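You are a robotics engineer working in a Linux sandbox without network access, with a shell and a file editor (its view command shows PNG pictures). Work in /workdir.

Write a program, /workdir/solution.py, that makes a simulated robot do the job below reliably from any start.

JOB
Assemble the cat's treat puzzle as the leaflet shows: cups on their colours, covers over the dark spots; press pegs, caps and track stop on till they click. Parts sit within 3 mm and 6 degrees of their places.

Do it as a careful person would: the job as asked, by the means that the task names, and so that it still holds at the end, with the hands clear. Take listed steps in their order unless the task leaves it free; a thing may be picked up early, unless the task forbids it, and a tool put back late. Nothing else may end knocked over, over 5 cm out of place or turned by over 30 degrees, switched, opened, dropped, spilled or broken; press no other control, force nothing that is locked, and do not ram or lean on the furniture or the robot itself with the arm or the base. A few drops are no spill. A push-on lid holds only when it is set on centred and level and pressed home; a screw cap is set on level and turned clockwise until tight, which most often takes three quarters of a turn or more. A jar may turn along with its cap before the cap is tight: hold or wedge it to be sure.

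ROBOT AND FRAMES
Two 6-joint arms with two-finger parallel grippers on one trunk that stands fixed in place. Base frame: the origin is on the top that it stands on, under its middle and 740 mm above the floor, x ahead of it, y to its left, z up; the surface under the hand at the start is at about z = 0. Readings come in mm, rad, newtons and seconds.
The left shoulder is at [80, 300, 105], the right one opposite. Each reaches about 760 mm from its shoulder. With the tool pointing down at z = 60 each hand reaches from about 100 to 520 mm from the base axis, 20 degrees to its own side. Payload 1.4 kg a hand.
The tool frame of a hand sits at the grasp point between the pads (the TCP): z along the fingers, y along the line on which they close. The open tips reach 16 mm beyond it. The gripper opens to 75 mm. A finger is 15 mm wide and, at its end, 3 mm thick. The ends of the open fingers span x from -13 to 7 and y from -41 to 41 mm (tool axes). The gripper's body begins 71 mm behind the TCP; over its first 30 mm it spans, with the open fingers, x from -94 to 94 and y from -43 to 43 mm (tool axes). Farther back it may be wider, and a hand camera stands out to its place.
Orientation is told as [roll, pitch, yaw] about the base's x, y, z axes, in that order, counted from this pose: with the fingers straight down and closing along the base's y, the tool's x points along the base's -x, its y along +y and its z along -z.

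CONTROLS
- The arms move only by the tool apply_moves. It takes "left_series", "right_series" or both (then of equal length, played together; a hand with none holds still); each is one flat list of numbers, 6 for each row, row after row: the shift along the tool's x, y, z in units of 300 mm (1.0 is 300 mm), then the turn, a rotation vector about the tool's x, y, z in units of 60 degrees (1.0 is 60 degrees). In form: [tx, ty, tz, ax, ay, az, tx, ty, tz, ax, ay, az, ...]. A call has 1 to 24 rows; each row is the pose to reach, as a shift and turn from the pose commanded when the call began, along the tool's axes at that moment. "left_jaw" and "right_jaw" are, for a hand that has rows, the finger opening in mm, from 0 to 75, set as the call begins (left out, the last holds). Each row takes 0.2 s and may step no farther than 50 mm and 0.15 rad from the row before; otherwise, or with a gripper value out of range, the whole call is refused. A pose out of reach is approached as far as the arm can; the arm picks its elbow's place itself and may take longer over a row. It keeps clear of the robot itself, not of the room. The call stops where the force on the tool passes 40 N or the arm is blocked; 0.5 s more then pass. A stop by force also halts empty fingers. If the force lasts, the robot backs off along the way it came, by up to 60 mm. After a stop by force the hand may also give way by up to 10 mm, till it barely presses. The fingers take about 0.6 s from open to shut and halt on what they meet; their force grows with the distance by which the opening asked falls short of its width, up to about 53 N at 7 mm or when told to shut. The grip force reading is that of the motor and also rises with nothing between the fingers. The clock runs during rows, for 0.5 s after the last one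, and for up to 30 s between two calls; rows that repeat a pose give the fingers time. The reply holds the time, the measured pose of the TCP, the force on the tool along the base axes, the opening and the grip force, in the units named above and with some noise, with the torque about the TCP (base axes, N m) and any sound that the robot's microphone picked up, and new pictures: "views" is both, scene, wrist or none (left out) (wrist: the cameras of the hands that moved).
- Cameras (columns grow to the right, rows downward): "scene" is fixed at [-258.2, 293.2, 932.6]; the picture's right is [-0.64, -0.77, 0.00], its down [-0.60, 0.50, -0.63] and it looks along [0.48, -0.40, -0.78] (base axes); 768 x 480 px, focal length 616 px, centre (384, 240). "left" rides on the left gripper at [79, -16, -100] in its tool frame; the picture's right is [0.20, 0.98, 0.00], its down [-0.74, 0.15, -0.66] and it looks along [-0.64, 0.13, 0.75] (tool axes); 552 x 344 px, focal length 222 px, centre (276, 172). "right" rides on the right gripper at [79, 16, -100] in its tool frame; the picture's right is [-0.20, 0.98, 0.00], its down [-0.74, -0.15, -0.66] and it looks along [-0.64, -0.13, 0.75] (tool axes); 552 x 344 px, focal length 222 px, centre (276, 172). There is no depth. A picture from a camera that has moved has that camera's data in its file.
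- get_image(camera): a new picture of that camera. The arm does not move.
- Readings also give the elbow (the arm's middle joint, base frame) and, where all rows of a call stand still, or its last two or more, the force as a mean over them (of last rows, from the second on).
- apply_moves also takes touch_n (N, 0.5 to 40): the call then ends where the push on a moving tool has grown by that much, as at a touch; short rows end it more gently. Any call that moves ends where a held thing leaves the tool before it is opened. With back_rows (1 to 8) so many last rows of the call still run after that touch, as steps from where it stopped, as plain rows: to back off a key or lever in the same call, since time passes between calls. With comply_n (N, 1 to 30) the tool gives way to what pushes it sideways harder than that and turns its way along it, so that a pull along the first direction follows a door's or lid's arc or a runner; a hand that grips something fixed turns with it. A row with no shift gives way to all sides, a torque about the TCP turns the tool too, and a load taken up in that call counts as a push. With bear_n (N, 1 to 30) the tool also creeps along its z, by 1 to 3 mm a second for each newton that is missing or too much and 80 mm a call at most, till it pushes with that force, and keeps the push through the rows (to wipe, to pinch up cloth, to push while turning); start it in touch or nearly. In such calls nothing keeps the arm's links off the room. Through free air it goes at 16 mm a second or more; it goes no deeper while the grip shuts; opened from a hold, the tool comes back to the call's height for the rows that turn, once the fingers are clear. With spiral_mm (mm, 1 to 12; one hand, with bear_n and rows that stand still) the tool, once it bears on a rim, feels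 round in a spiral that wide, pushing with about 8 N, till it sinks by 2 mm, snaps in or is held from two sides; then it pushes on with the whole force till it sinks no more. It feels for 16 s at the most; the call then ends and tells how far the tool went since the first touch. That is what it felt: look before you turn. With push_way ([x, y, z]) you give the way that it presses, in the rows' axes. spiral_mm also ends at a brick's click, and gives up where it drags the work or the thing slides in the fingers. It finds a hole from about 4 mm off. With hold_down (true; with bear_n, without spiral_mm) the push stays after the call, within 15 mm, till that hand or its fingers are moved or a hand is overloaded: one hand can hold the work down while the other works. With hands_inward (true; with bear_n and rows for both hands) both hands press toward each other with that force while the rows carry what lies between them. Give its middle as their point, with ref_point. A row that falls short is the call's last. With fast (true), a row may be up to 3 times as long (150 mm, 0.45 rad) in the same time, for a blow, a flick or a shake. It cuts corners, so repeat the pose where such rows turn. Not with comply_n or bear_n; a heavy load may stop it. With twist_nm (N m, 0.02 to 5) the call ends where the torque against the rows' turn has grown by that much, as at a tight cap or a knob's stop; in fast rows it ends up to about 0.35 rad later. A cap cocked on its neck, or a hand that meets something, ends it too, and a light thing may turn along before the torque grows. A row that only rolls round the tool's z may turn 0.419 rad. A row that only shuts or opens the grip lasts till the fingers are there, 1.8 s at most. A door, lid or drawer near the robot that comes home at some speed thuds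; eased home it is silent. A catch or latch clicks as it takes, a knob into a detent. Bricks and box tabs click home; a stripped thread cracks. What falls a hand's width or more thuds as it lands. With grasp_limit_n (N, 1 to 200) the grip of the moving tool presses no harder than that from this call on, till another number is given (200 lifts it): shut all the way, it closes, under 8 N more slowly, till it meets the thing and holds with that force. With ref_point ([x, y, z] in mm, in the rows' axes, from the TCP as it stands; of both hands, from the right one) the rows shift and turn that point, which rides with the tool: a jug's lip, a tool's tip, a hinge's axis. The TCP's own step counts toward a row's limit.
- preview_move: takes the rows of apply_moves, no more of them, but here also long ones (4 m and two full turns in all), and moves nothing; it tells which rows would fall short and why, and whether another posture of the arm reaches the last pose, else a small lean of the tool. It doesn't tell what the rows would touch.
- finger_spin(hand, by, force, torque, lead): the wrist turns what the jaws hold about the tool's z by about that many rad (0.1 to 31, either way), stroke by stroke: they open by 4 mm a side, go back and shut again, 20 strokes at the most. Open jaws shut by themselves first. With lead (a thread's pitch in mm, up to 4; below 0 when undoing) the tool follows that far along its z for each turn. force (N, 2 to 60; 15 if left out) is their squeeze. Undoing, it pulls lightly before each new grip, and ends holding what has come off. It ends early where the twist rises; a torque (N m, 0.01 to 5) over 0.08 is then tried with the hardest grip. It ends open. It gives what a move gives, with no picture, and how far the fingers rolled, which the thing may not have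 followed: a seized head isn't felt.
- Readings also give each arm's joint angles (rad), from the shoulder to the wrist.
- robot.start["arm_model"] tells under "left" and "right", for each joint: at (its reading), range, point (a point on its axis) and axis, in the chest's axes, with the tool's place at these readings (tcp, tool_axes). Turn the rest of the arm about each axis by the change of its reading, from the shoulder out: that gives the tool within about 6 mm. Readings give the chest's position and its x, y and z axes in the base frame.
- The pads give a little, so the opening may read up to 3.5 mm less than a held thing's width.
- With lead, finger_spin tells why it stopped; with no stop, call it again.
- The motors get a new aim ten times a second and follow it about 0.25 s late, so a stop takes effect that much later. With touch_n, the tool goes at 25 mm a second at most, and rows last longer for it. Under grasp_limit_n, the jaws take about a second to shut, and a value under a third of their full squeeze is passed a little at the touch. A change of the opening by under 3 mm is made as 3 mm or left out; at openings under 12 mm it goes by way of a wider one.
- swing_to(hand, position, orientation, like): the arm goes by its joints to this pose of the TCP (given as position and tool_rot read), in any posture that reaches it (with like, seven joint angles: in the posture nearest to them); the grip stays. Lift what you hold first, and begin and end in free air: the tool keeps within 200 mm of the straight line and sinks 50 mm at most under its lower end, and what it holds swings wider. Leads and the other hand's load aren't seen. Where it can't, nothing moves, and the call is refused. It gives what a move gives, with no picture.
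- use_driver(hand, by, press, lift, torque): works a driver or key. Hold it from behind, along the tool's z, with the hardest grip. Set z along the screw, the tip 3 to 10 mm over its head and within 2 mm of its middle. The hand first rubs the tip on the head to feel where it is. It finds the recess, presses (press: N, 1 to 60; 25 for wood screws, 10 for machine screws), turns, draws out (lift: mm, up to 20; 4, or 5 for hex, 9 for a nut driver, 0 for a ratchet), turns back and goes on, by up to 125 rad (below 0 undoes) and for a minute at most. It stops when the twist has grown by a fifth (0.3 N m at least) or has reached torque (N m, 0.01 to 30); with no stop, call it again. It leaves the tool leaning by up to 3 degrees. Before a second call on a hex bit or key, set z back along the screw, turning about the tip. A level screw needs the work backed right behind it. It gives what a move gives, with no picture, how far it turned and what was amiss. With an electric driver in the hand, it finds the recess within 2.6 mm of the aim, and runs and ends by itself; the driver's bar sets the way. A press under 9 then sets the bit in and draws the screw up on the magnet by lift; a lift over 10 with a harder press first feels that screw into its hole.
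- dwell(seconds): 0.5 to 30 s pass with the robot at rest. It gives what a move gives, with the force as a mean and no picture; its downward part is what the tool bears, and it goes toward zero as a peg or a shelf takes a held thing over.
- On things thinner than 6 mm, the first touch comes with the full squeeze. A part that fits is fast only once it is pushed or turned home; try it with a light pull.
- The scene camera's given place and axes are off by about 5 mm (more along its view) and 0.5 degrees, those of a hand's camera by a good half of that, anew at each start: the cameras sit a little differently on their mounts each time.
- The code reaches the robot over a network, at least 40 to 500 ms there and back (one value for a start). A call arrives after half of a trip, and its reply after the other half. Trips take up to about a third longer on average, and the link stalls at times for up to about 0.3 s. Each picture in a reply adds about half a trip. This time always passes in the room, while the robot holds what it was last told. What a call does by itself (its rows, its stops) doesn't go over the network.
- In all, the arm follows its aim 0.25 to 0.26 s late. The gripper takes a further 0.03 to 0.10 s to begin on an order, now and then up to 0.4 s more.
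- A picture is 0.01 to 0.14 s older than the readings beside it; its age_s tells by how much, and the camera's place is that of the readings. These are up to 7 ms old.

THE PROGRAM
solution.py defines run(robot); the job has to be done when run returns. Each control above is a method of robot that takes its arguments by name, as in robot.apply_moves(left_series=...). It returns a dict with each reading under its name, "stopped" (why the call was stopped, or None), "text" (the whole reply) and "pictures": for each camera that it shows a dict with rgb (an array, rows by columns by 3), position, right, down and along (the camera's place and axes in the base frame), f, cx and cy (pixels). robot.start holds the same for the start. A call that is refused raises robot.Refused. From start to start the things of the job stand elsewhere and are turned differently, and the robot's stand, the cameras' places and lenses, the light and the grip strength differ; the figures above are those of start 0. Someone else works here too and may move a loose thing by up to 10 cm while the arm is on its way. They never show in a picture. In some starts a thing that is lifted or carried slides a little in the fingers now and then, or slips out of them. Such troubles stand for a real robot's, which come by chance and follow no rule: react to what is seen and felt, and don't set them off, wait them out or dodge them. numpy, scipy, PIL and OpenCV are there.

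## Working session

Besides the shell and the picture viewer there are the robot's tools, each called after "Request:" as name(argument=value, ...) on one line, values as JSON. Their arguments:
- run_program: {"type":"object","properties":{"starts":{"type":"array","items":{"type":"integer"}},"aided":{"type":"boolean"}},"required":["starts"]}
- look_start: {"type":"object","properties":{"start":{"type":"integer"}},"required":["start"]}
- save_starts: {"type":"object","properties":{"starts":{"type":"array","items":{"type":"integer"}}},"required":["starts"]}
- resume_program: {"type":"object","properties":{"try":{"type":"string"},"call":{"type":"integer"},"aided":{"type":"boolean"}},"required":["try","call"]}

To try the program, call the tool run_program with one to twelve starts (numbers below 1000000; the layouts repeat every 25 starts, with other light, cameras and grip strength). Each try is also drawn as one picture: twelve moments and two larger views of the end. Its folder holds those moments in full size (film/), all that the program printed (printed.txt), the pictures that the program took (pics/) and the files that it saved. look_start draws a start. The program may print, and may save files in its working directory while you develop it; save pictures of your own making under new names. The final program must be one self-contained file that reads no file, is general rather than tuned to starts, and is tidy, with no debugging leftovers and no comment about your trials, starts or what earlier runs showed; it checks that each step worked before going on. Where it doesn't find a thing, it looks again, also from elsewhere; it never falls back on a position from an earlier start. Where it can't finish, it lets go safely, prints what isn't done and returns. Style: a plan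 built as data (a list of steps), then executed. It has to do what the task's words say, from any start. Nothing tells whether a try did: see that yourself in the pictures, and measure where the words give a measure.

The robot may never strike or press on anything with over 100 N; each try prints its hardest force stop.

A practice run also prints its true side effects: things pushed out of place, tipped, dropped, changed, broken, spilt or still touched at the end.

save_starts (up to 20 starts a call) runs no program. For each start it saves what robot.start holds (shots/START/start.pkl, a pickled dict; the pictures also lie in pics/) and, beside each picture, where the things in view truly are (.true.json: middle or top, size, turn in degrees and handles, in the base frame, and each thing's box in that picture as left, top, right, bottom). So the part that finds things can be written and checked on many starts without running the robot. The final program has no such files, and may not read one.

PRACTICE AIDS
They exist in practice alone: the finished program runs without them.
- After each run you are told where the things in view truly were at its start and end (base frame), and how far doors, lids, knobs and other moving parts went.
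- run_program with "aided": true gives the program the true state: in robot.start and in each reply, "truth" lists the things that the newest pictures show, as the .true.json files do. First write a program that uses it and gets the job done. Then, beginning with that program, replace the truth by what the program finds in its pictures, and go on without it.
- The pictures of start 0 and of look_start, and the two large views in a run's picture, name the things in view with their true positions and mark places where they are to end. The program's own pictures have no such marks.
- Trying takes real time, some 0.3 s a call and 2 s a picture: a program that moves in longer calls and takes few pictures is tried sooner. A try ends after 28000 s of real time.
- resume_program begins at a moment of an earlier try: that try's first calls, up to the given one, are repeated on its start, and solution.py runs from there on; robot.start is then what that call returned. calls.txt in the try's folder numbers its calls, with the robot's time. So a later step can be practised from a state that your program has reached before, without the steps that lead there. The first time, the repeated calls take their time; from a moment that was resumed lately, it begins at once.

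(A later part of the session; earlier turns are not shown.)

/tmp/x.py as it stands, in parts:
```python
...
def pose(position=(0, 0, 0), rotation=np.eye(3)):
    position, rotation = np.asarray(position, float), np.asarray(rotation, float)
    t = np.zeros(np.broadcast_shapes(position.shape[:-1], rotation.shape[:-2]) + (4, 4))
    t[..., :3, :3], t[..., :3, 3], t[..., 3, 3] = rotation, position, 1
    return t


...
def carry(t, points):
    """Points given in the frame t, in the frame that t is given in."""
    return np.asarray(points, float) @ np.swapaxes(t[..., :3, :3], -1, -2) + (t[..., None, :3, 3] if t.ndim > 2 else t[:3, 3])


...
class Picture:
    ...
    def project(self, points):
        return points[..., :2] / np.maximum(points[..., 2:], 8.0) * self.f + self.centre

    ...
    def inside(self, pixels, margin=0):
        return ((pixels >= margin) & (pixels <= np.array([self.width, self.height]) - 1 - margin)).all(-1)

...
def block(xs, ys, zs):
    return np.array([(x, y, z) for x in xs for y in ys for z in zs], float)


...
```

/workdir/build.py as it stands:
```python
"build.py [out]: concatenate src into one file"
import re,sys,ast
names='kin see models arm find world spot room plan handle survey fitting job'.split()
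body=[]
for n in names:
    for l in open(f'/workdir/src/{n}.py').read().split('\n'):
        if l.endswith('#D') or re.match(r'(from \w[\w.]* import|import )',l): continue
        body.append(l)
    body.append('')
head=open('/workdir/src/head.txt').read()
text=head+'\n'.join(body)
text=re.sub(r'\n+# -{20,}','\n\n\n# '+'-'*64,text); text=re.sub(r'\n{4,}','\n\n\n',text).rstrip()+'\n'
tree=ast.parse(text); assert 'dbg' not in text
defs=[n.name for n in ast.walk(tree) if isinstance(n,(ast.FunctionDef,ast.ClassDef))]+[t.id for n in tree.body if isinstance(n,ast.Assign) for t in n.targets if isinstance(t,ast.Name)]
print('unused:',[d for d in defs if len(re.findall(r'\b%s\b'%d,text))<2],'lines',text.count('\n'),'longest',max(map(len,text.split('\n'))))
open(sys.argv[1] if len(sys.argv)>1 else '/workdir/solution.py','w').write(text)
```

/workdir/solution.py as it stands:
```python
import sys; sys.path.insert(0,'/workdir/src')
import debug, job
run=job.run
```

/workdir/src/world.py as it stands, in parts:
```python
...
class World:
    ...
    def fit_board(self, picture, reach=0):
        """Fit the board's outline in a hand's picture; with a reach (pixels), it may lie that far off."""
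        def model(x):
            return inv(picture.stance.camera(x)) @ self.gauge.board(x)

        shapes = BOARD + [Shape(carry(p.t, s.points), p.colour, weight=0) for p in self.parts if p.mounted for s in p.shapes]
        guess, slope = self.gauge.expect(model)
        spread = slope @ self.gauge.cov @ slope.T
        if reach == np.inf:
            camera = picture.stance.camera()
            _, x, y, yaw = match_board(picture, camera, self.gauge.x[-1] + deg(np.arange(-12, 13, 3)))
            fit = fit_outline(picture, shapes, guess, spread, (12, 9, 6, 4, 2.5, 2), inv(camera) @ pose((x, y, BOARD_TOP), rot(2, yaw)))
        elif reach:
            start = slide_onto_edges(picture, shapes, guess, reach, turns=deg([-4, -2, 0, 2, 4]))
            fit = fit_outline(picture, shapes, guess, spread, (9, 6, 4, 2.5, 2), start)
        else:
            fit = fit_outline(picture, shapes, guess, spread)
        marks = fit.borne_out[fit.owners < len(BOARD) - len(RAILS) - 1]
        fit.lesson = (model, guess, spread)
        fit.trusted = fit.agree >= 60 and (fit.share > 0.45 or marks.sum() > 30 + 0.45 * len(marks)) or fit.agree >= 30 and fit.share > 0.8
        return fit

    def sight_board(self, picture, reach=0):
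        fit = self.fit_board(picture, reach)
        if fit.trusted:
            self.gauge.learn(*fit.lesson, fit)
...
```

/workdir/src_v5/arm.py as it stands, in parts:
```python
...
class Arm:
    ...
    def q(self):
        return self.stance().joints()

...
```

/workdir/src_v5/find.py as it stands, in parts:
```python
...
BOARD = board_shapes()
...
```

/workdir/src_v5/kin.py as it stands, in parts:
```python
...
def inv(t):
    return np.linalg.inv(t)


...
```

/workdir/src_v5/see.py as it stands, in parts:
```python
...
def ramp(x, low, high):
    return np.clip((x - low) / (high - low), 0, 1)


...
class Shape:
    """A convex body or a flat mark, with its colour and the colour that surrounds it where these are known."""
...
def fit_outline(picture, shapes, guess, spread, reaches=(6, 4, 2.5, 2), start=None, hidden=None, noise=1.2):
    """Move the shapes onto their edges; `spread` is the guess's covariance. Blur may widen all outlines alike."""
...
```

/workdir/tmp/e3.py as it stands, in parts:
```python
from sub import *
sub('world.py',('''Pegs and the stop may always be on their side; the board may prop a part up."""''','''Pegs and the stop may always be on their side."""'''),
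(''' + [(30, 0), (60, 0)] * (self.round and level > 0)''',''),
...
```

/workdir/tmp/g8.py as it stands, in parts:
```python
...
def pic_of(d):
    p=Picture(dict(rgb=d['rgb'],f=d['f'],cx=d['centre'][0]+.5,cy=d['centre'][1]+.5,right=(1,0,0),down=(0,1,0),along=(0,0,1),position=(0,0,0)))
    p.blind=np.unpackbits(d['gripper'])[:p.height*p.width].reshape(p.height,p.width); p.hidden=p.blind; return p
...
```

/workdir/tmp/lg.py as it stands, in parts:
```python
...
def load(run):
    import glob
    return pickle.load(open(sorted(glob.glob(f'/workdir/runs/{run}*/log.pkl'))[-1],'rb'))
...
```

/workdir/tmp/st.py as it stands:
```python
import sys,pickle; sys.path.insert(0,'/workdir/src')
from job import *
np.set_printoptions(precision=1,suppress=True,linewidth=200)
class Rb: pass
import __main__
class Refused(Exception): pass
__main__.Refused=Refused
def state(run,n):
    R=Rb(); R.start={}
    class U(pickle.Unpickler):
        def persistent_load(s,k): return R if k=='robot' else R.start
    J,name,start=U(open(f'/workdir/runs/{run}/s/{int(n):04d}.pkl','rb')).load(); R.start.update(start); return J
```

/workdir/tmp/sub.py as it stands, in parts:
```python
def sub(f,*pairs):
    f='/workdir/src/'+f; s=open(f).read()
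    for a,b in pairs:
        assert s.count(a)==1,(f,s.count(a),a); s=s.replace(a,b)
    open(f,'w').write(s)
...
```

View /workdir/runs/032_start57/o/0149_held.jpg

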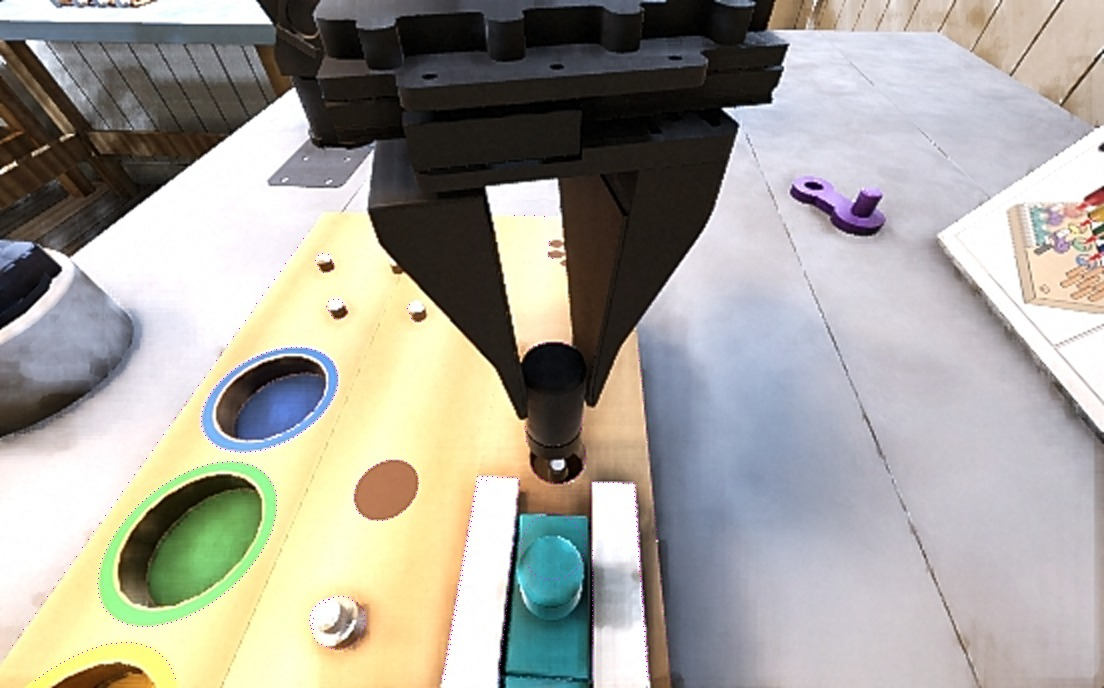

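View /workdir/runs/032_start57/o/0220_held.jpg

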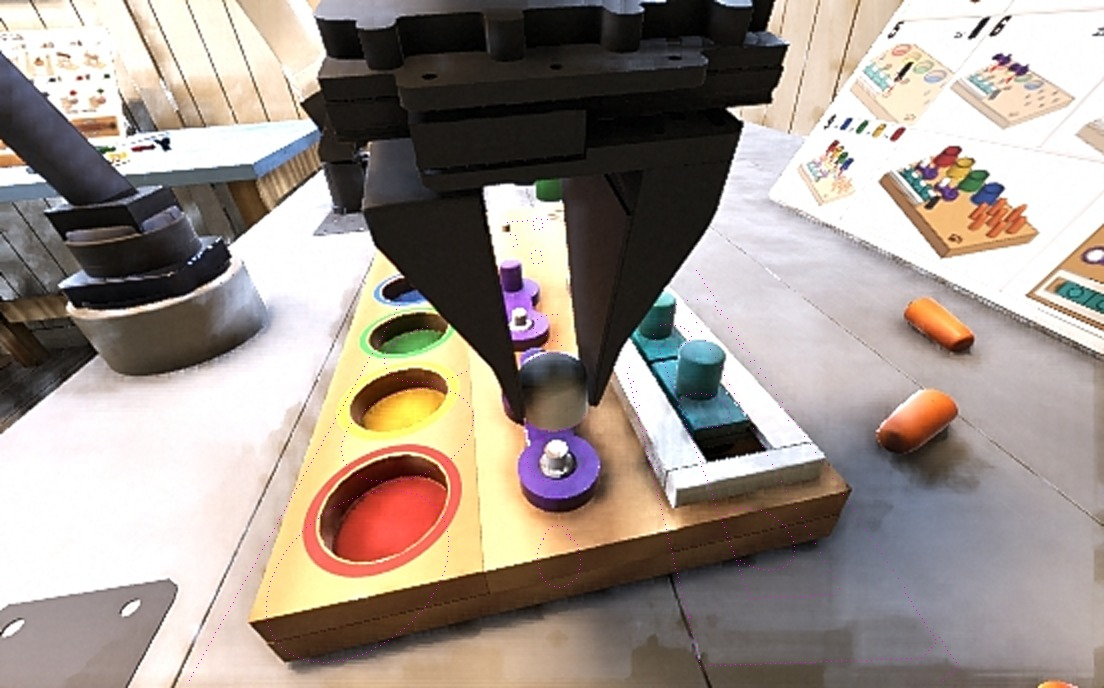

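```bash
cd /workdir; cat src/see.py | sed -n 1,250p; sed -n 1,64p src/models.py
```

```text
import cv2
from kin import *

# ---------------------------------------------------------------- pictures and outline fitting
HUES = {  # hue, half width of the hue band, least saturation, and how bright light shifts the hue and the saturation
    "red": (0, 10, 0.42, 0, 0), "orange": (19, 7, 0.64, 8, -0.1), "yellow": (45, 12, 0.58, 5, -0.1), "green": (128, 26, 0.33, 0, 0),
    "teal": (177, 18, 0.36, 0, 0), "blue": (222, 14, 0.46, 0, 0), "purple": (267, 22, 0.33, 0, 0), "wood": (33, 12, 0.24, 0, 0)}


def ramp(x, low, high):
    return np.clip((x - low) / (high - low), 0, 1)


def hsv_of(rgb):
    return cv2.cvtColor(np.ascontiguousarray(rgb, np.float32).reshape(-1, 1, 3), cv2.COLOR_RGB2HSV).reshape(rgb.shape)


def likeness(hsv, colour):
    """From 0 to 1: how much these pixels look like the named colour."""
    hue, sat, val = np.moveaxis(hsv, -1, 0)
    if colour == "hollow":
        return np.ones_like(val)
    if colour == "white":
        return ramp(sat, 0.34, 0.2) * ramp(val, 0.2, 0.35)
    if colour == "black":
        return ramp(val, 0.36, 0.22) * ramp(sat * val, 0.11, 0.06)
    if colour == "brown":
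        return ramp(val, 0.72, 0.55) * ramp(np.abs((hue - 22 + 180) % 360 - 180), 35, 20) * ramp(sat, 0.1, 0.2)
    centre, width, least, drift, fade = HUES[colour]
    bright = ramp(val, 0.45, 0.85)
    off = np.abs((hue - centre - drift * bright + 180) % 360 - 180)
    return ramp(off, width + 4, width - 1) * ramp(sat - fade * bright, least - 0.07, least + 0.05) * ramp(val, 0.03, 0.07)


class Picture:
    """One picture with its lens data; `place` is the camera's pose in the base frame as it is read."""

    def __init__(self, shot):
        self.rgb = shot["rgb"].astype(np.float32) / 255
        self.soft = cv2.GaussianBlur(self.rgb, (0, 0), 0.6)
        self.hsv = hsv_of(self.soft)
        self.f, self.centre = shot["f"], np.array([shot["cx"], shot["cy"]]) - 0.5
        axes = Rotation.from_matrix(np.c_[shot["right"], shot["down"], shot["along"]]).as_matrix()
        self.place = pose(shot["position"], axes)
        self.height, self.width = self.rgb.shape[:2]
        self.hidden = self.blind = np.zeros((self.height, self.width), np.uint8)

    def project(self, points):
        return points[..., :2] / np.maximum(points[..., 2:], 8.0) * self.f + self.centre

    def rays(self, pixels):
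        pixels = np.asarray(pixels, float)
        return np.concatenate([(pixels - self.centre) / self.f, np.ones(pixels.shape[:-1] + (1,))], -1)

    def inside(self, pixels, margin=0):
        return ((pixels >= margin) & (pixels <= np.array([self.width, self.height]) - 1 - margin)).all(-1)

    def at(self, image, pixels):
        p = np.round(pixels).astype(int)
        return image[np.clip(p[..., 1], 0, self.height - 1), np.clip(p[..., 0], 0, self.width - 1)]

    def sample(self, pixels):
        p = pixels.astype(np.float32)
        return cv2.remap(self.soft, p[..., 0], p[..., 1], cv2.INTER_LINEAR, borderMode=cv2.BORDER_REPLICATE)

    def hull(self, points):
        """Indices and pixels of the outline of a convex body given in the camera's frame."""
        pixels = self.project(points)
        order = cv2.convexHull(pixels.astype(np.float32), returnPoints=False)[:, 0]
        return order, pixels[order]

    def cover(self, bodies):
        """How many of these convex bodies (camera frame) cover each pixel."""
        count = np.zeros((self.height, self.width), np.uint8)
        for points in bodies:
            if points[:, 2].max() > 8:
                corners = self.hull(points)[1]
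                low = np.maximum(corners.min(0), 0).astype(int)
                high = np.minimum(corners.max(0) + 2, (self.width, self.height)).astype(int)
                if (high > low).all():
                    patch = np.zeros((high - low)[::-1], np.uint8)
                    cv2.fillConvexPoly(patch, np.round((corners - low) * 8).astype(np.int32), 1, shift=3)
                    count[low[1]:high[1], low[0]:high[0]] += patch
        return count

    def coloured(self, shapes, t, colour):
        """How much of what shows of the shapes at the pose t (camera frame) has this colour."""
        body = self.cover([carry(t, s.points) for s in shapes]) > self.blind * 9
        return likeness(self.hsv[body], colour).mean() if body.sum() > 1 else 0.0


class Shape:
    """A convex body or a flat mark, with its colour and the colour that surrounds it where these are known."""

    def __init__(self, points, colour, around=None, solid=True, weight=1.0):
        self.points, self.colour, self.around = np.asarray(points, float), colour, around
        self.solid, self.weight = solid, weight


def lathe(profile, centre=(0, 0), sides=28):
    """Corners of a round body from (radius, z) pairs."""
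    a = np.arange(sides) * 2 * np.pi / sides
    grow = 2 / (1 + np.cos(np.pi / sides))
    return np.array([(centre[0] + grow * r * np.cos(t), centre[1] + grow * r * np.sin(t), z) for r, z in profile for t in a])


def block(xs, ys, zs):
    return np.array([(x, y, z) for x in xs for y in ys for z in zs], float)


def in_front(points, depth, near=25):
    """The corners of that part of a convex body which lies before the camera."""
    front = depth >= near
    share = ((depth[front, None] - near) / (depth[front, None] - depth[~front]))[..., None]
    return np.r_[points[front], (points[front, None] + share * (points[~front] - points[front, None])).reshape(-1, 3)]


def outline(picture, shapes, t, hidden, spacing=2.5):
    """Visible outline samples of the shapes at the pose t: points in their frame, image normals, shape numbers."""
    bodies = [carry(t, s.points) for s in shapes]
    count = picture.cover([b for b, s in zip(bodies, shapes) if s.solid])
    points, normals, owners = [np.zeros((0, 3))], [np.zeros((0, 2))], [np.zeros(0, int)]
    for n, (shape, body) in enumerate(zip(shapes, bodies)):
        if shape.weight == 0 or body[:, 2].max() < 30:
            continue
        own = shape.points if body[:, 2].min() > 25 else in_front(shape.points, body[:, 2])
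        body = carry(t, own)
        order, corners = picture.hull(body)
        if len(order) < 3 or (corners.max(0) < 0).any() or (corners.min(0) > (picture.width, picture.height)).any():
            continue
        step = np.roll(corners, -1, 0) - corners
        length = np.maximum(np.linalg.norm(step, axis=1), 1e-6)
        ends = np.cumsum(length)
        along = np.linspace(0, ends[-1], int(np.clip(ends[-1] / spacing, 8, 3000)), endpoint=False)
        k = np.searchsorted(ends, along, side="right")
        a, b = order[k], order[(k + 1) % len(order)]
        part = 1 - (ends[k] - along) / length[k]
        part = part * body[a, 2] / np.maximum(part * body[a, 2] + (1 - part) * body[b, 2], 1e-6)
        p = own[a] + part[:, None] * (own[b] - own[a])
        normal = np.c_[step[k, 1], -step[k, 0]] / length[k, None]
        pixels = picture.project(carry(t, p))
        keep = picture.inside(pixels, 3) & (picture.at(hidden, pixels) == 0)
        if shape.colour == "hollow":  # a mouth in the top face
            keep &= unit(inv(t)[:3, 3] - own.mean(0))[2] > 0.25
        else:
            keep &= picture.at(count, pixels + 2.2 * normal) == 0
            keep &= shape.solid or picture.at(count, pixels - 2.0 * normal) == 0
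        keep &= np.cumsum(keep) % (keep.sum() // 140 + 1) == 0
        points.append(p[keep])
        normals.append(normal[keep])
        owners.append(np.full(keep.sum(), n))
    return np.concatenate(points), np.concatenate(normals), np.concatenate(owners)


def edge_scores(picture, shapes, pixels, normals, owners, reach):
    """For steps of half a pixel along each normal: how well an edge of the expected colours fits there."""
    steps = np.arange(-2 * reach - 4, 2 * reach + 5) / 2
    rgb = picture.sample(pixels[:, None] + steps[:, None] * normals[:, None])
    hsv = hsv_of(rgb)
    slope = np.linalg.norm(rgb[:, 5:-3] - rgb[:, 3:-5], axis=-1) / (0.25 + (hsv[:, :-8, 2] + hsv[:, 8:, 2]) / 2)
    fits = np.zeros(slope.shape, np.float32)
    kinds = [(s.colour, s.around) for s in shapes]
    for colour, around in set(kinds):
        rows = np.array([k == (colour, around) for k in kinds])[owners]
        inner, outer = hsv[rows, :-8], hsv[rows, 8:]
        like = likeness(hsv[rows], colour) if colour else None
        if colour is None:
            fit = 0.4
        elif colour in ("brown", "black", "hollow"):
            fit = like[:, :-8] * ramp(inner[..., 2] / (outer[..., 2] + 1e-3), 0.85, 0.68)
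        elif colour == "white" and around is None:
            lighter = np.maximum(ramp(inner[..., 2] - outer[..., 2], 0.0, 0.06), ramp(outer[..., 1] - inner[..., 1], 0.1, 0.2))
            fit = like[:, :-8] * np.maximum(lighter, 0.3)
        else:
            fit = np.maximum(like[:, :-8] * (1 - 0.9 * like[:, 8:]), 0.3 * (reach <= 2 and around is None))
        fits[rows] = fit * (likeness(outer, around) if around else 1)
    return steps[4:-4], slope, fits


def find_edges(picture, shapes, pixels, normals, owners, reach):
    """The offset along each normal to its best edge, and how good that edge is."""
    steps, slope, fits = edge_scores(picture, shapes, pixels, normals, owners, reach)
    peak = np.zeros(slope.shape, bool)
    peak[:, 1:-1] = (slope[:, 1:-1] >= slope[:, :-2]) & (slope[:, 1:-1] > slope[:, 2:])
    quality = np.sqrt(ramp(slope, 0.015, 0.25)) * fits * peak
    best = np.clip((quality * (1 - 0.45 * (steps / reach) ** 2)).argmax(1), 1, len(steps) - 2)
    rows = np.arange(len(best))
    before, here, after = slope[rows, best - 1], slope[rows, best], slope[rows, best + 1]
    fine = np.clip(0.5 * (before - after) / np.minimum(before - 2 * here + after, -1e-6), -0.5, 0.5)
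    return steps[best] + fine / 2, quality[rows, best]


class Fit:
    """A fitted pose in the camera's frame, its covariance (own frame), and how much of the outline bears it out."""

    def __init__(self, t, cov, borne_out, owners):
        self.t, self.cov, self.borne_out, self.owners = t, cov, borne_out, owners
        self.agree, self.seen = int(borne_out.sum()), len(owners)
        self.share = self.agree / max(self.seen, 1)


def fit_outline(picture, shapes, guess, spread, reaches=(6, 4, 2.5, 2), start=None, hidden=None, noise=1.2):
    """Move the shapes onto their edges; `spread` is the guess's covariance. Blur may widen all outlines alike."""
    hidden = picture.hidden if hidden is None else hidden
    prior = np.diag([0.4 ** -2] * 7)
    prior[:6, :6] = np.linalg.inv(spread)
    t, wider = (guess if start is None else start), 0.0
    weights = np.array([s.weight for s in shapes])
    for reach in reaches:
        points, normals, owners = outline(picture, shapes, t, hidden)
        seen = len(points)
        if seen < 6:
            return Fit(t, spread, np.zeros(seen, bool), owners)
        pixels = picture.project(carry(t, points))
        offsets, quality = find_edges(picture, shapes, pixels, normals, owners, reach)
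        edges = pixels + offsets[:, None] * normals
        for width in (reach, reach / 2, max(reach / 4, 0.5)):
            seen_at = carry(t, points)
            miss = ((edges - picture.project(seen_at)) * normals).sum(1) - wider
            pull = np.c_[normals, -(normals * seen_at[:, :2]).sum(1) / seen_at[:, 2]] * (picture.f / seen_at[:, 2:]) @ t[:3, :3]
            jacobian = np.c_[pull, np.cross(points, pull), np.ones(seen)]
            w = weights[owners] * ramp(quality, 0.05, 0.6) / (1 + (miss / width) ** 2) ** 2 / noise ** 2
            info = prior + jacobian.T @ (w[:, None] * jacobian)
            step = np.linalg.solve(info, jacobian.T @ (w * miss) - prior @ np.r_[untwist(inv(guess) @ t), wider])
            t, wider = t @ twist(step[:6]), wider + step[6]
    return Fit(t, np.linalg.inv(info)[:6, :6], (np.abs(miss) < 1.1) & (quality > 0.15), owners)


def slide_onto_edges(picture, shapes, t, reach, hidden=None, turns=(0.0,)):
    """Shift and turn the shapes across the picture, by up to `reach` pixels, to where their outline fits best."""
    points, normals, owners = outline(picture, shapes, t, picture.hidden if hidden is None else hidden, 3.5)
    if len(points) < 6:
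        return t
    seen_at = carry(t, points)
    pixels = picture.project(seen_at)
    _, slope, fits = edge_scores(picture, shapes, pixels, normals, owners, reach)
    quality = cv2.GaussianBlur((np.sqrt(ramp(slope, 0.015, 0.25)) * fits).astype(np.float32), (11, 1), 1 + reach / 10)
    line = np.linspace(-reach, reach, 2 * min(int(reach), 14) + 1)
    shifts = np.stack(np.meshgrid(line, line), -1).reshape(-1, 2)
    shifts = shifts[np.hypot(*shifts.T) <= reach]
    middle = seen_at.mean(0)
    options = []
    for turn in turns:
        turned = pose(middle) @ twist(np.r_[0, 0, 0, turn * unit(middle)]) @ pose(-middle)
        flow = picture.project(carry(turned, seen_at)) - pixels
        index = np.clip(np.round(2 * (shifts @ normals.T + (flow * normals).sum(1) + reach)).astype(int), 0, 4 * reach)
        total = quality[np.arange(len(points)), index].sum(1)
        options.append((total.max(), shifts[total.argmax()], turned))
    _, shift, turned = max(options, key=lambda o: o[0])
    return shifted(turned @ t, np.r_[shift * middle[2] / picture.f, 0])
from see import *

# ---------------------------------------------------------------- the puzzle and the gripper, in mm
BOARD_TOP, WELL_FLOOR = 30.0, 16.0
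WELLS = {"red": (-146, 64), "yellow": (-86, 64), "green": (-26, 64), "blue": (34, 64)}
POSTS = [(-150, 0), (-50, 0)]
TRACK = -64.0
TRACK_MOUTH = 18.1  # where a slider's middle is when it meets the rails
STOP_HOLE = (10.5, TRACK)
PINS = [(122, 32)] + [(122 + 42 * np.cos(a), 32 + 42 * np.sin(a)) for a in deg(30 + 60 * np.arange(6))]
RAILS = [block((-166.2, -3.9), (TRACK + side * inner, TRACK + side * 28.2), heights)
         for side in (-1, 1) for inner, heights in ((13, (7.3, 10.3)), (22, (0, 7.3)))]
PROFILES = {"cup": [(21.5, 0), (22, 0.5), (22, 43.5), (21.5, 44)], "stop": [(9.3, 0), (10, 0.7), (10, 41.3), (9.3, 42)],
            "peg": [(9, 0), (8.95, 11), (8.45, 22), (7.3, 33.5), (6.45, 36), (5.3, 37)]}
CUP_MOUTH = Shape(lathe([(18.8, 44)]), "hollow", solid=False)


def oval(centre, half):
    return lathe([(1, 0)], sides=20) * (*half, 1) + (*centre, 0)


def board_shapes():
    """The bare board. Its frame has z = 0 on the top face and x along the track toward the open end."""
    marks = [(lathe([(27.9, 0)], place, 48), colour) for colour, place in WELLS.items()]
    marks += [(lathe([(11.8, 0)], (u + 44, v)), "brown") for u, v in POSTS]
    marks += [(lathe([(10.9, 0)], (u, TRACK)), "brown") for u in (-143, -83, -23)]
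    marks += [(lathe([(11.1, 0)], STOP_HOLE), "brown"), (oval((145.2, -74.7), (9.2, 8.4)), "brown")]
    marks += [(oval(toe, (3.8, 5.0)), "brown") for toe in [(150.3, -56.9), (139.9, -56.9), (158.3, -65), (132, -65)]]
    white = [lathe(profile, post, 16) for post in POSTS for profile in ([(6.4, 0), (6.4, 7.7)], [(3.9, 7.7), (3.9, 15.5), (2.9, 16.5)])]
    white += [lathe([(3.9, 0), (3.9, 6.8), (2.9, 7.8)], pin, 16) for pin in PINS]
    white += RAILS + [block((-178, -166.2), (TRACK - 28.2, TRACK + 28.2), (0, 9.4))]
    return ([Shape(block((-180, 180), (-100, 100), (-BOARD_TOP, 0)), "wood", solid=False, weight=0.4)]
            + [Shape(points, colour, "wood", solid=False) for points, colour in marks] + [Shape(points, "white", "wood") for points in white])


def part_shapes(kind, colour):
    """The convex pieces of a part; its origin is the middle of its underside (of a cover: under its hole)."""
    if kind == "cap":
        return [Shape(lathe([(11, 14), (6, 17.9)]), colour), Shape(lathe([(11, 0), (11, 14)]), None, solid=False, weight=0.5)]
    if kind == "slider":
        flange = np.r_[block((-22, 22), (-17, 17), (0, 5.5)), block((-19, 19), (-20, 20), (0, 5.5))]
        bodies = [flange, block((-22, 22), (-11.5, 11.5), (5.5, 12)), lathe([(9, 12), (9, 31), (8, 32)])]
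    elif kind == "cover":
        bodies = [lathe([(15, 0), (15, 8)]), block((0, 44), (-9, 9), (0, 7.4)), lathe([(17, 0), (17, 7.2)], (44, 0)),
                  lathe([(6.8, 7.2), (6.8, 25), (5.8, 26)], (44, 0))]
    else:
        bodies = [lathe(PROFILES[kind])]
    return [Shape(points, colour) for points in bodies]


FINGER = np.array([  # z, x on the camera's side, x on the far side, outer y, inner y on the camera's side, inner y on the far side
    (17.9, 3.6, -2.8, 2.3, 0, 0), (14.9, 5.2, -5.6, 2.8, 0, 0), (3.9, 5.6, -14.7, 4.8, 0, -0.2), (-8.1, 4.7, -25.8, 7.2, -0.8, 0.4),
    (-28.1, 4.9, -46.2, 14.8, 1.1, 2.2), (-53.1, 4.3, -79.9, 26.4, 4, 1.9), (-61.1, 3.9, -92, 26, 5, 2.3)])


def gripper_shapes(opening):
    """Both fingers and the gripper's body, in the tool's frame."""
    shapes = [Shape(block((8, -94), (-55, 55), (-62, -110)), "black", weight=0)]
    for side in (-1, 1):
        rings = np.array([[(near, outer, z), (near, near_in, z), (far, 0.8 * outer, z), (far, far_in, z)]
                          for z, near, far, outer, near_in, far_in in FINGER])
        rings = (rings + (0, opening / 2, 0)) * (1, side, 1)
        shapes += [Shape(rings[a:b].reshape(-1, 3), "black") for a, b in ((0, 3), (2, 4), (3, 5), (4, 7))]
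    return shapes
```

```bash
cd /workdir/tmp; cat g8.py | head -30; cat ds.py | head -30; cat ../src/find.py; ls -d ../runs/*/k | wc -l; du -sh ../runs; df -h /workdir | tail -1
```

```text
from st import *
import glob
def pic_of(d):
    p=Picture(dict(rgb=d['rgb'],f=d['f'],cx=d['centre'][0]+.5,cy=d['centre'][1]+.5,right=(1,0,0),down=(0,1,0),along=(0,0,1),position=(0,0,0)))
    p.blind=np.unpackbits(d['gripper'])[:p.height*p.width].reshape(p.height,p.width); p.hidden=p.blind; return p
if __name__=='__main__':
  R={}
  for f in sorted(glob.glob('/workdir/runs/02[2356]_*/k/*_part.pkl')):
    d=pickle.load(open(f,'rb')); p=pic_of(d); P=Part(d['kind'],d['colour']); t=d['t']
    sp=in_own_axes(t,1.5,0.02)
    a=fit_outline(p,P.shapes,t,sp,(2,2),hidden=p.blind); b=fit_outline(p,P.edges,t,sp,(2,2),hidden=p.blind)
    body=p.cover([carry(t,s.points) for s in P.edges])>p.blind*9
    col=likeness(p.hsv[body],P.colour).mean() if body.sum()>1 else 0
    R.setdefault(d['colour'],[]).append((a.share,b.share,col,a.agree))
    if a.share<.62 or col<.5: print(f[14:-9],d['colour'],'%.2f %.2f %.2f'%(a.share,b.share,col),a.agree)
  for k,v in R.items(): print(k,len(v),np.round(np.percentile(v,[3,20,50],axis=0).T,2).tolist())
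"dataset of search pictures after drops: cases(prefix) -> (run,n,name,J,pictures,truth)"
from st import *
from cl import calls
import glob,json,re,os
COL={s[0]:s[1] for s in PLAN}
def index(run):
    return [(f,json.load(open(f))) for f in sorted(glob.glob(f'/workdir/runs/{run}/pics/*t.json'))]
def picture_at(J,run,C,n,I):
    d=C[n]; o=d['o']; h='left' if 'left_series' in d['args'] else 'right'
    arm=J.world.arms[h]; arm.read=joints_for(h,read_pose(o,h)); arm.slack=np.zeros(6); arm.opening=o[h+'_opening']
    T=read_pose(o,h); want=carry(T,(79,-16 if h=='left' else 16,-100))
    c=[(np.linalg.norm(np.array(j['position'])-want)+abs(int(os.path.basename(f).split('_')[0])-n)*.002,f,j) for f,j in I if h in f]
    e,f,j=min(c,key=lambda x:x[0]); assert e<4,e
    arm.reply=dict(o,pictures={h:dict(j,rgb=cv2.imread(f[:-4]+'png')[...,::-1].copy())})
    p=J.world.picture(arm); J.world.sight_board(p); return p
def refresh(J):
    for i,p in enumerate(J.world.parts):
        q=Part(p.kind,p.colour,p.t); q.__dict__.update({k:getattr(p,k) for k in('mounted','lost','fallen','goal','failures')}); J.world.parts[i]=q
def cases(prefix,key='INJECT',most=5):
    for d in sorted(glob.glob('/workdir/runs/'+prefix+'*')):
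        run=d.split('/')[-1]; C=calls(run); I=index(run); L=open(d+'/dbg.txt').read().split('\n'); S=sorted(int(f[-8:-4]) for f in glob.glob(d+'/s/*.pkl'))
        name=None
        for i,l in enumerate(L):
            if '=====' in l: name=re.search('===== (.*) clock',l).group(1); n0=int(l.split()[0])
            if key in l:
                n=int(l.split()[0]); J=state(run,n0); refresh(J); col=COL[name]; kind=KIND_OF[col]
                ns=[]
                for m in L[i+1:]:
                    if '=====' in m: break
                    if ' search ' in m and int(m.split()[0]) not in ns and C[int(m.split()[0])]['args'].get('views'): ns.append(int(m.split()[0]))
from arm import *

# ---------------------------------------------------------------- finding the board and the leaflet
BOARD = board_shapes()


def plan_view(picture, camera, xs, ys, height):
    """What the picture shows of a level plane, on a grid: colours, and whether each point is in sight."""
    seen_at = carry(inv(camera), np.stack(np.meshgrid(xs, ys, [height], indexing="ij"), -1)[:, :, 0].reshape(-1, 3))
    pixels = picture.project(seen_at).reshape(len(xs), len(ys), 2)
    return picture.sample(pixels), picture.inside(pixels) & (seen_at[:, 2] > 8).reshape(pixels.shape[:2]) & (picture.at(picture.hidden, pixels) == 0)


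def match_board(picture, camera, yaws):
    """Score, x, y and yaw of the best match of the board's colours, seen from above."""
    cell = 4.0
    xs, ys = np.arange(-150, 800, cell), np.arange(-750, 750, cell)
    rgb, seen = plan_view(picture, camera, xs, ys, BOARD_TOP)
    hsv = hsv_of(rgb)
    maps = {colour: (likeness(hsv, colour) * seen).astype(np.float32) for colour in (*WELLS, "wood", "white")}
    grid = np.stack(np.meshgrid(*[np.arange(-56, 57) * cell] * 2, indexing="ij"), -1)
    best = (-1.0, 0.0, 0.0, 0.0)
    for yaw in yaws:
        u, v = np.moveaxis(grid @ rot(2, yaw)[:2, :2], -1, 0)
        outside = np.maximum(np.abs(u) - 180, np.abs(v) - 100)
        rails = (np.abs(np.abs(v - TRACK) - 21) < 8) & (np.abs(u + 88) < 88)
        stamps = {colour: np.abs(np.hypot(u - at[0], v - at[1]) - 22) < 7 for colour, at in WELLS.items()}
        wood = (outside < 0) & ~rails & ~sum(np.hypot(u - at[0], v - at[1]) < 28 for at in WELLS.values()).astype(bool)
        rim = (outside > 6) & (outside < 22)
        stamps = {colour: stamp / stamp.sum() for colour, stamp in stamps.items()}
        stamps["white"], stamps["wood"] = rails / rails.sum() - 0.7 * wood / wood.sum(), 3 * wood / wood.sum() - 1.5 * rim / rim.sum()
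        score = sum(cv2.matchTemplate(maps[colour], stamp.astype(np.float32), cv2.TM_CCORR) for colour, stamp in stamps.items()) / 8
        i, j = np.unravel_index(score.argmax(), score.shape)
        best = max(best, (float(score[i, j]), xs[i + 56], ys[j + 56], yaw))
    return best


LEAFLET = np.array([[int(c) for c in row] for row in """
    0111122212122222121111122223 0121012222122222231111121222 1000012200012421111232111242 0000000100111111232122343222
    0154200001354312455434555542 1667763113454434444444445554 0025763124444413445432346554 1000110111234411123431113454
    2110014300112321111332111242 1232101111001111111111011122 2455532125410001110123244111 2445443344443200343224465211
    2344443102343113334444344311 1113444100011002334344333101 2243244100420000024555433000 1022000004876310016888777640
    1046610156667775115778777740 1344431135676777515777777740 1134442000136775114666777750 1111221101011341114444666620
    """.split()], float)  # how dark the print is, in squares of 15 mm


def match_leaflet(views, board_y):
    """The pose of the middle of the leaflet's lower edge, from (picture, camera) pairs, and how well the print matches there."""
    up, across = np.meshgrid(292.5 - 15 * np.arange(20), 202.5 - 15 * np.arange(28), indexing="ij")
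    sheet = np.stack([up * np.cos(deg(62)), across, up * np.sin(deg(62))], -1).reshape(-1, 3)
    best = np.array([540.0, board_y, 0.0])
    for steps, counts, blur in (((14, 14, 0.09), (6, 16, 4), 9), ((5, 5, 0.03), (4, 4, 4), 5), ((2, 2, 0.01), (3, 3, 3), 5)):
        tries = best + block(*[np.arange(-n, n + 1) * step for step, n in zip(steps, counts)])
        points = carry(pose(tries * (1, 1, 0), rot(2, tries[:, 2])), sheet).astype(np.float32)
        score, weight = np.zeros(len(tries)), 0.0
        for picture, camera in views:
            sigma = blur * picture.f / np.linalg.norm(camera[:3, 3] - (best[0] + 70, best[1], 130))
            dark = cv2.GaussianBlur(1 - picture.rgb[..., 2], (0, 0), sigma)
            pixels = picture.project(carry(inv(camera), points))
            seen = picture.inside(pixels) & (picture.at(picture.hidden, pixels) == 0)
            count = seen.sum(1, keepdims=True) + 1e-6
            a, b = [(v - (v * seen).sum(1, keepdims=True) / count) * seen for v in (picture.at(dark, pixels), LEAFLET.ravel())]
            score += (a * b).sum(1) / np.sqrt((a * a).sum(1) * (b * b).sum(1) + 1e-6) * count[:, 0]
            weight += count[:, 0]
        best = tries[(score / np.sqrt(weight + 200)).argmax()]
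    return pose(best * (1, 1, 0), rot(2, best[2])), (score / (weight + 100)).max()
62
17G	../runs
/dev/vda        252G   19G   64G  23% /
```

```bash
cd /workdir/tmp; cat > b1.py <<'E'
import glob,re,numpy as np
for d in sorted(glob.glob('/workdir/runs/0[23][0-9]*/dbg.txt')):
    if d.split('/')[-2]<'026': continue
    s=[(int(a),int(b)) for a,b,r in re.findall(r'board (\d+)/(\d+) (\S*)',open(d).read()) if r not in('20','inf')]
    if not s: continue
    s=np.array(s); sh=s[:,0]/np.maximum(s[:,1],1)
    print(d.split('/')[-2],len(s),np.percentile(sh,[0,5,50]).round(2),end=' | ')
E
python b1.py; echo; cat > b2.py <<'E'
from g8 import *
for n in(149,220):
    d=pickle.load(open(glob.glob(f'/workdir/runs/032_start57/k/{n:04d}_held*')[0],'rb')); p=pic_of(d); eye=inv(d['camera'])@d['board']
    pts=block(np.arange(-170,171,20),(-20,20,30,95),(0,)); px=p.project(carry(eye,pts)); ok=p.inside(px)&(p.at(p.blind,px)==0)
    print(np.c_[p.at(p.hsv,px[ok])*(1,100,100),p.at(p.rgb,px[ok])*100].round().astype(int)[::3].tolist())
E
python b2.py
```

```text
026_start14 99 [0.58 0.68 0.83] | 026_start20 88 [0.56 0.64 0.82] | 026_start23 100 [0.63 0.67 0.84] | 026_start24 99 [0.55 0.63 0.81] | 026_start26 113 [0.54 0.64 0.84] | 026_start27 99 [0.58 0.61 0.89] | 027_start28 98 [0.56 0.63 0.86] | 027_start29 123 [0.55 0.66 0.82] | 027_start30 106 [0.67 0.72 0.83] | 027_start31 103 [0.69 0.71 0.82] | 027_start32 129 [0.55 0.6  0.83] | 027_start33 113 [0.56 0.61 0.9 ] | 028_start34 102 [0.55 0.67 0.84] | 028_start35 110 [0.57 0.75 0.86] | 028_start36 102 [0.56 0.68 0.87] | 028_start37 100 [0.4  0.49 0.78] | 028_start38 105 [0.58 0.7  0.85] | 028_start50 110 [0.57 0.7  0.87] | 029_start39 101 [0.6  0.69 0.85] | 029_start40 101 [0.51 0.61 0.79] | 029_start41 103 [0.65 0.72 0.86] | 029_start42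 106 [0.56 0.6  0.86] | 029_start43 106 [0.61 0.72 0.89] | 029_start44 95 [0.51 0.59 0.82] | 030_start45 150 [0.57 0.62 0.78] | 030_start46 108 [0.53 0.64 0.79] | 030_start47 160 [0.47 0.56 0.75] | 030_start48 151 [0.6  0.65 0.86] | 030_start49 106 [0.58 0.71 0.81] | 030_start51 154 [0.56 0.59 0.75] | 032_start108 101 [0.54 0.59 0.87] | 032_start109 110 [0.53 0.66 0.84] | 032_start110 117 [0.58 0.69 0.88] | 032_start111 99 [0.55 0.61 0.82] | 032_start49 110 [0.54 0.62 0.81] | 032_start57 107 [0.32 0.46 0.67] | 
[[44, 41, 100, 100, 89, 59], [53, 32, 98, 100, 96, 69], [59, 22, 100, 100, 99, 78], [47, 37, 100, 100, 92, 63], [52, 32, 100, 100, 96, 68], [47, 37, 93, 88, 79, 52], [53, 30, 100, 100, 96, 70], [46, 34, 100, 100, 92, 66], [48, 32, 100, 100, 94, 68], [48, 31, 100, 100, 93, 68], [57, 25, 100, 100, 99, 75], [60, 21, 100, 100, 100, 78]]
[[30, 43, 88, 89, 69, 51], [43, 42, 100, 100, 88, 58], [43, 42, 97, 96, 84, 54], [59, 26, 100, 100, 100, 74], [48, 31, 100, 100, 94, 69], [39, 9, 20, 20, 19, 18], [47, 37, 100, 100, 92, 64], [50, 34, 99, 99, 93, 65], [36, 35, 100, 100, 86, 63], [52, 31, 100, 100, 95, 68], [54, 24, 100, 100, 97, 75], [59, 23, 100, 100, 100, 77], [60, 16, 100, 100, 100, 84], [58, 10, 100, 100, 99, 90]]
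```

```bash
cd /workdir/tmp; cat > b3.py <<'E'
from g8 import *
import see,re
from find import BOARD
old=see.likeness
def new(hsv,colour):
    hue,sat,val=np.moveaxis(hsv,-1,0)
    if colour=='brown': return ramp(val,0.88,0.72)*ramp(np.abs((hue-22+180)%360-180),35,20)*ramp(sat,0.1,0.2)
    if colour=='wood':
        g=ramp(val,.93,.99); off=np.abs(hue-33-9*g)
        return ramp(off-9*g,16,11)*ramp(sat+.06*g,.17,.29)*ramp(val,.03,.07)
    return old(hsv,colour)
G=[Shape(s.points,None,None,s.solid,s.weight) for s in BOARD]
rng=np.random.default_rng(0)
for run in ['032_start57','028_start37','030_start47','029_start40','032_start109','032_start49','027_start32','026_start26','029_start44']:
    L=re.findall(r'\n(\d+) board (\d+)/(\d+)  ',open(f'/workdir/runs/{run}/dbg.txt').read()); L=sorted(L,key=lambda l:int(l[1])/int(l[2])); L=L[:4]+L[4::25]
    for gain in (1,1.35):
      R=[]
      for n,a,b in L:
        f=glob.glob(f'/workdir/runs/{run}/k/{int(n):04d}_*')
        if not f: continue
        d=pickle.load(open(f[0],'rb')); d['rgb']=np.clip(d['rgb']*gain,0,255); p=pic_of(d); p.hidden=cv2.dilate(p.blind,np.ones((7,7),np.uint8))
        J=state(run,max(k for k in (int(g[-8:-4]) for g in glob.glob(f'/workdir/runs/{run}/s/*.pkl')) if k<=int(n))); M=[Shape(carry(q.t,s.points),q.colour,weight=0) for q in J.world.parts if q.mounted for s in q.shapes]
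        t=inv(d['camera'])@d['board']; sp=np.diag([4,4,4,1e-4,1e-4,1e-4]); r=[]
        for lk,S in((old,BOARD),(new,BOARD),(old,G)):
            see.likeness=lk; r.append(fit_outline(p,S+M,t,sp).share)
        r.append(fit_outline(p,G+M,t@pose((9,-9,0)),sp).share)
        R.append(r)
      R=np.array(R); print(run,gain,len(R),'min',R.min(0).round(2).tolist()[:3],'mean',R.mean(0).round(2).tolist()[:3],'wrong max',R[:,3].max().round(2))
E
python b3.py
```

```text
032_start57 1 9 min [0.17, 0.59, 0.8] mean [0.47, 0.77, 0.91] wrong max 0.42
032_start57 1.35 9 min [0.15, 0.14, 0.74] mean [0.25, 0.35, 0.82] wrong max 0.37
028_start37 1 8 min [0.31, 0.31, 0.68] mean [0.54, 0.54, 0.83] wrong max 0.48
028_start37 1.35 8 min [0.31, 0.31, 0.68] mean [0.54, 0.54, 0.84] wrong max 0.48
030_start47 1 11 min [0.4, 0.4, 0.78] mean [0.66, 0.66, 0.87] wrong max 0.41
030_start47 1.35 11 min [0.41, 0.41, 0.77] mean [0.59, 0.64, 0.86] wrong max 0.42
029_start40 1 8 min [0.45, 0.45, 0.65] mean [0.6, 0.6, 0.81] wrong max 0.46
029_start40 1.35 8 min [0.45, 0.45, 0.65] mean [0.6, 0.6, 0.81] wrong max 0.47
032_start109 1 9 min [0.49, 0.49, 0.63] mean [0.67, 0.67, 0.83] wrong max 0.52
032_start109 1.35 9 min [0.48, 0.49, 0.59] mean [0.68, 0.68, 0.82] wrong max 0.53
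032_start49 1 9 min [0.49, 0.49, 0.72] mean [0.67, 0.67, 0.84] wrong max 0.48
032_start49 1.35 9 min [0.49, 0.49, 0.73] mean [0.6, 0.66, 0.82] wrong max 0.46
027_start32 1 9 min [0.53, 0.53, 0.71] mean [0.69, 0.69, 0.86] wrong max 0.41
027_start32 1.35 9 min [0.46, 0.53, 0.63] mean [0.61, 0.67, 0.84] wrong max 0.39
026_start26 1 9 min [0.48, 0.48, 0.73] mean [0.66, 0.66, 0.85] wrong max 0.51
026_start26 1.35 9 min [0.45, 0.47, 0.73] mean [0.63, 0.66, 0.84] wrong max 0.48
029_start44 1 8 min [0.49, 0.49, 0.83] mean [0.64, 0.64, 0.9] wrong max 0.35
029_start44 1.35 8 min [0.5, 0.49, 0.83] mean [0.6, 0.64, 0.91] wrong max 0.38
```

```bash
cd /workdir/tmp; cat > e2.py <<'E'
from sub import *
sub('see.py',("""        return ramp(val, 0.72, 0.55) * ramp(np.abs((hue - 22 + 180) % 360 - 180), 35, 20) * ramp(sat, 0.1, 0.2)
""","""        return ramp(val, 0.88, 0.72) * ramp(np.abs((hue - 22 + 180) % 360 - 180), 35, 20) * ramp(sat, 0.1, 0.2)
    if colour == "wood":
        glare = ramp(val, 0.93, 0.99)
        return ramp(np.abs(hue - 33 - 9 * glare) - 9 * glare, 16, 11) * ramp(sat + 0.06 * glare, 0.17, 0.29) * ramp(val, 0.03, 0.07)
"""),(""", "purple": (267, 22, 0.33, 0, 0), "wood": (33, 12, 0.24, 0, 0)}""",""", "purple": (267, 22, 0.33, 0, 0)}"""))
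sub('world.py',("""        fit.lesson = (model, guess, spread)
        fit.trusted = fit.agree >= 60 and (fit.share > 0.45 or marks.sum() > 30 + 0.45 * len(marks)) or fit.agree >= 30 and fit.share > 0.8
        return fit
""","""        trusted = fit.agree >= 60 and (fit.share > 0.45 or marks.sum() > 30 + 0.45 * len(marks)) or fit.agree >= 30 and fit.share > 0.8
        if not trusted:  # in a glare the colours fail, but the edges hold
            fit = fit_outline(picture, [Shape(s.points, None, None, s.solid, s.weight) for s in shapes], guess, spread, (4, 2.5, 2), fit.t)
        fit.lesson, fit.trusted = (model, guess, spread), trusted or fit.agree >= 120 and fit.share > 0.7
        return fit
"""))
E
python e2.py; grep -n "HUES" ../src/*.py; for r in 57 49 108 109 110 111; do grep -h "stock\| cal " ../runs/032_start$r/dbg.txt | awk '/cal/{printf "%s/%s ",$4,$5} /stock/{print ""; print}' | cut -c1-420; done
```

```text
../src/see.py:5:HUES = {  # hue, half width of the hue band, least saturation, and how bright light shifts the hue and the saturation
../src/see.py:32:    centre, width, least, drift, fade = HUES[colour]
604/788 473/619 706/822 510/599 415/578 793/921 439/883 574/823 655/783 551/718 397/580 660/861 
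37 stock red(199,474)2.0 yel(379,412)2.4 gre(311,258)3.5 blu(285,345)3.8 tea(290,-320)7.0 tea(505,-441)3.3 tea(435,-399)3.0 pur(409,318)3.0 pur(493,203)2.5 ora(493,-119)6.9 ora(294,-453)5.6 ora(414,-188)5.1 ora(358,-297)4.9 ora(360,-446)3.9 ora(167,-471)2.0 ora(118,-403)1.2 bla(186,-294)5.7 whi(205,336)1.0 whi(205,171)1.0 23 views clock 147 cpu 41
710/826 699/749 496/608 511/681 656/769 706/815 1021/1124 711/882 444/709 479/626 770/815 549/671 
39 stock red(476,322)4.0 yel(419,453)0.9 gre(217,439)3.9 blu(131,26)3.7 tea(523,-195)4.8 tea(259,-247)4.5 tea(193,-428)3.0 pur(232,251)9.6 pur(312,412)3.2 ora(189,25)7.2 ora(161,-166)4.0 ora(389,-238)3.9 ora(283,-379)3.8 ora(460,-157)3.5 ora(535,-356)3.0 ora(213,-307)1.8 bla(359,-320)0.7 whi(400,300)4.0 whi(93,130)3.0 23 views clock 150 cpu 41
91/784 341/712 372/771 304/624 283/558 329/679 303/542 1010/1078 702/866 620/779 535/706 508/675 619/757 
40 stock red(116,425)4.2 yel(327,715)1.0 gre(473,498)6.4 blu(632,604)2.0 tea(286,-23)3.9 tea(535,-31)2.0 tea(87,9)1.2 pur(407,595)5.8 pur(153,731)3.0 ora(123,147)4.9 ora(474,180)4.4 ora(235,-118)3.5 ora(469,105)2.5 ora(208,-13)2.2 ora(136,-60)1.6 ora(358,-113)1.6 bla(263,49)2.2 whi(253,619)3.0 whi(541,517)2.3 24 views clock 148 cpu 38
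816/936 797/884 545/674 653/736 449/689 542/676 609/743 791/860 672/709 789/885 800/936 490/613 
41 stock red(110,41)6.0 yel(165,335)2.0 gre(144,170)2.2 blu(419,282)3.0 tea(429,-31)10.0 tea(332,-507)4.0 tea(494,-535)2.0 pur(309,187)6.5 pur(314,344)4.0 ora(326,-333)4.8 ora(424,-357)4.5 ora(191,-469)3.0 ora(339,-642)3.0 ora(579,-416)2.8 ora(156,-353)2.0 ora(201,-606)2.0 bla(277,-403)4.3 whi(459,202)5.0 whi(383,400)2.4 23 views clock 157 cpu 39
703/903 531/646 561/709 635/749 513/664 578/762 703/816 855/918 518/613 383/538 624/726 438/529 
39 stock red(257,117)4.8 yel(436,51)3.9 gre(65,135)3.0 blu(168,-68)4.9 tea(468,-283)7.0 tea(142,-244)4.2 tea(109,-620)1.0 pur(327,311)3.8 pur(538,191)2.0 ora(462,-130)6.8 ora(201,-420)4.0 ora(406,-484)3.8 ora(378,-599)2.0 ora(286,-617)2.0 ora(109,-459)2.0 ora(147,-516)1.0 bla(318,-477)6.1 whi(352,129)4.0 whi(501,101)2.0 23 views clock 142 cpu 38
601/708 561/690 389/601 439/619 629/735 465/559 839/956 548/646 513/634 454/592 533/652 608/649 
43 stock red(231,722)2.0 yel(448,452)3.6 gre(142,189)7.6 blu(345,514)1.9 tea(129,-108)3.5 tea(514,-27)3.0 tea(266,-264)2.0 pur(181,427)5.0 pur(101,583)2.0 ora(182,118)9.6 ora(480,249)8.6 ora(134,123)7.3 ora(292,-97)4.9 ora(110,41)4.9 ora(165,-174)3.7 ora(225,-24)2.0 bla(352,-61)4.8 whi(191,350)6.4 whi(380,581)2.0 23 views clock 165 cpu 39
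```

```bash
cd /workdir; python build.py /tmp/x.py; cp drop_stub.py solution.py; cp -r src src_v6; rm -rf runs/01[0-9]_*/pics runs/02[0-5]_*/pics; du -sh runs
```

```text
unused: ['run'] lines 2341 longest 173
16G	runs
```

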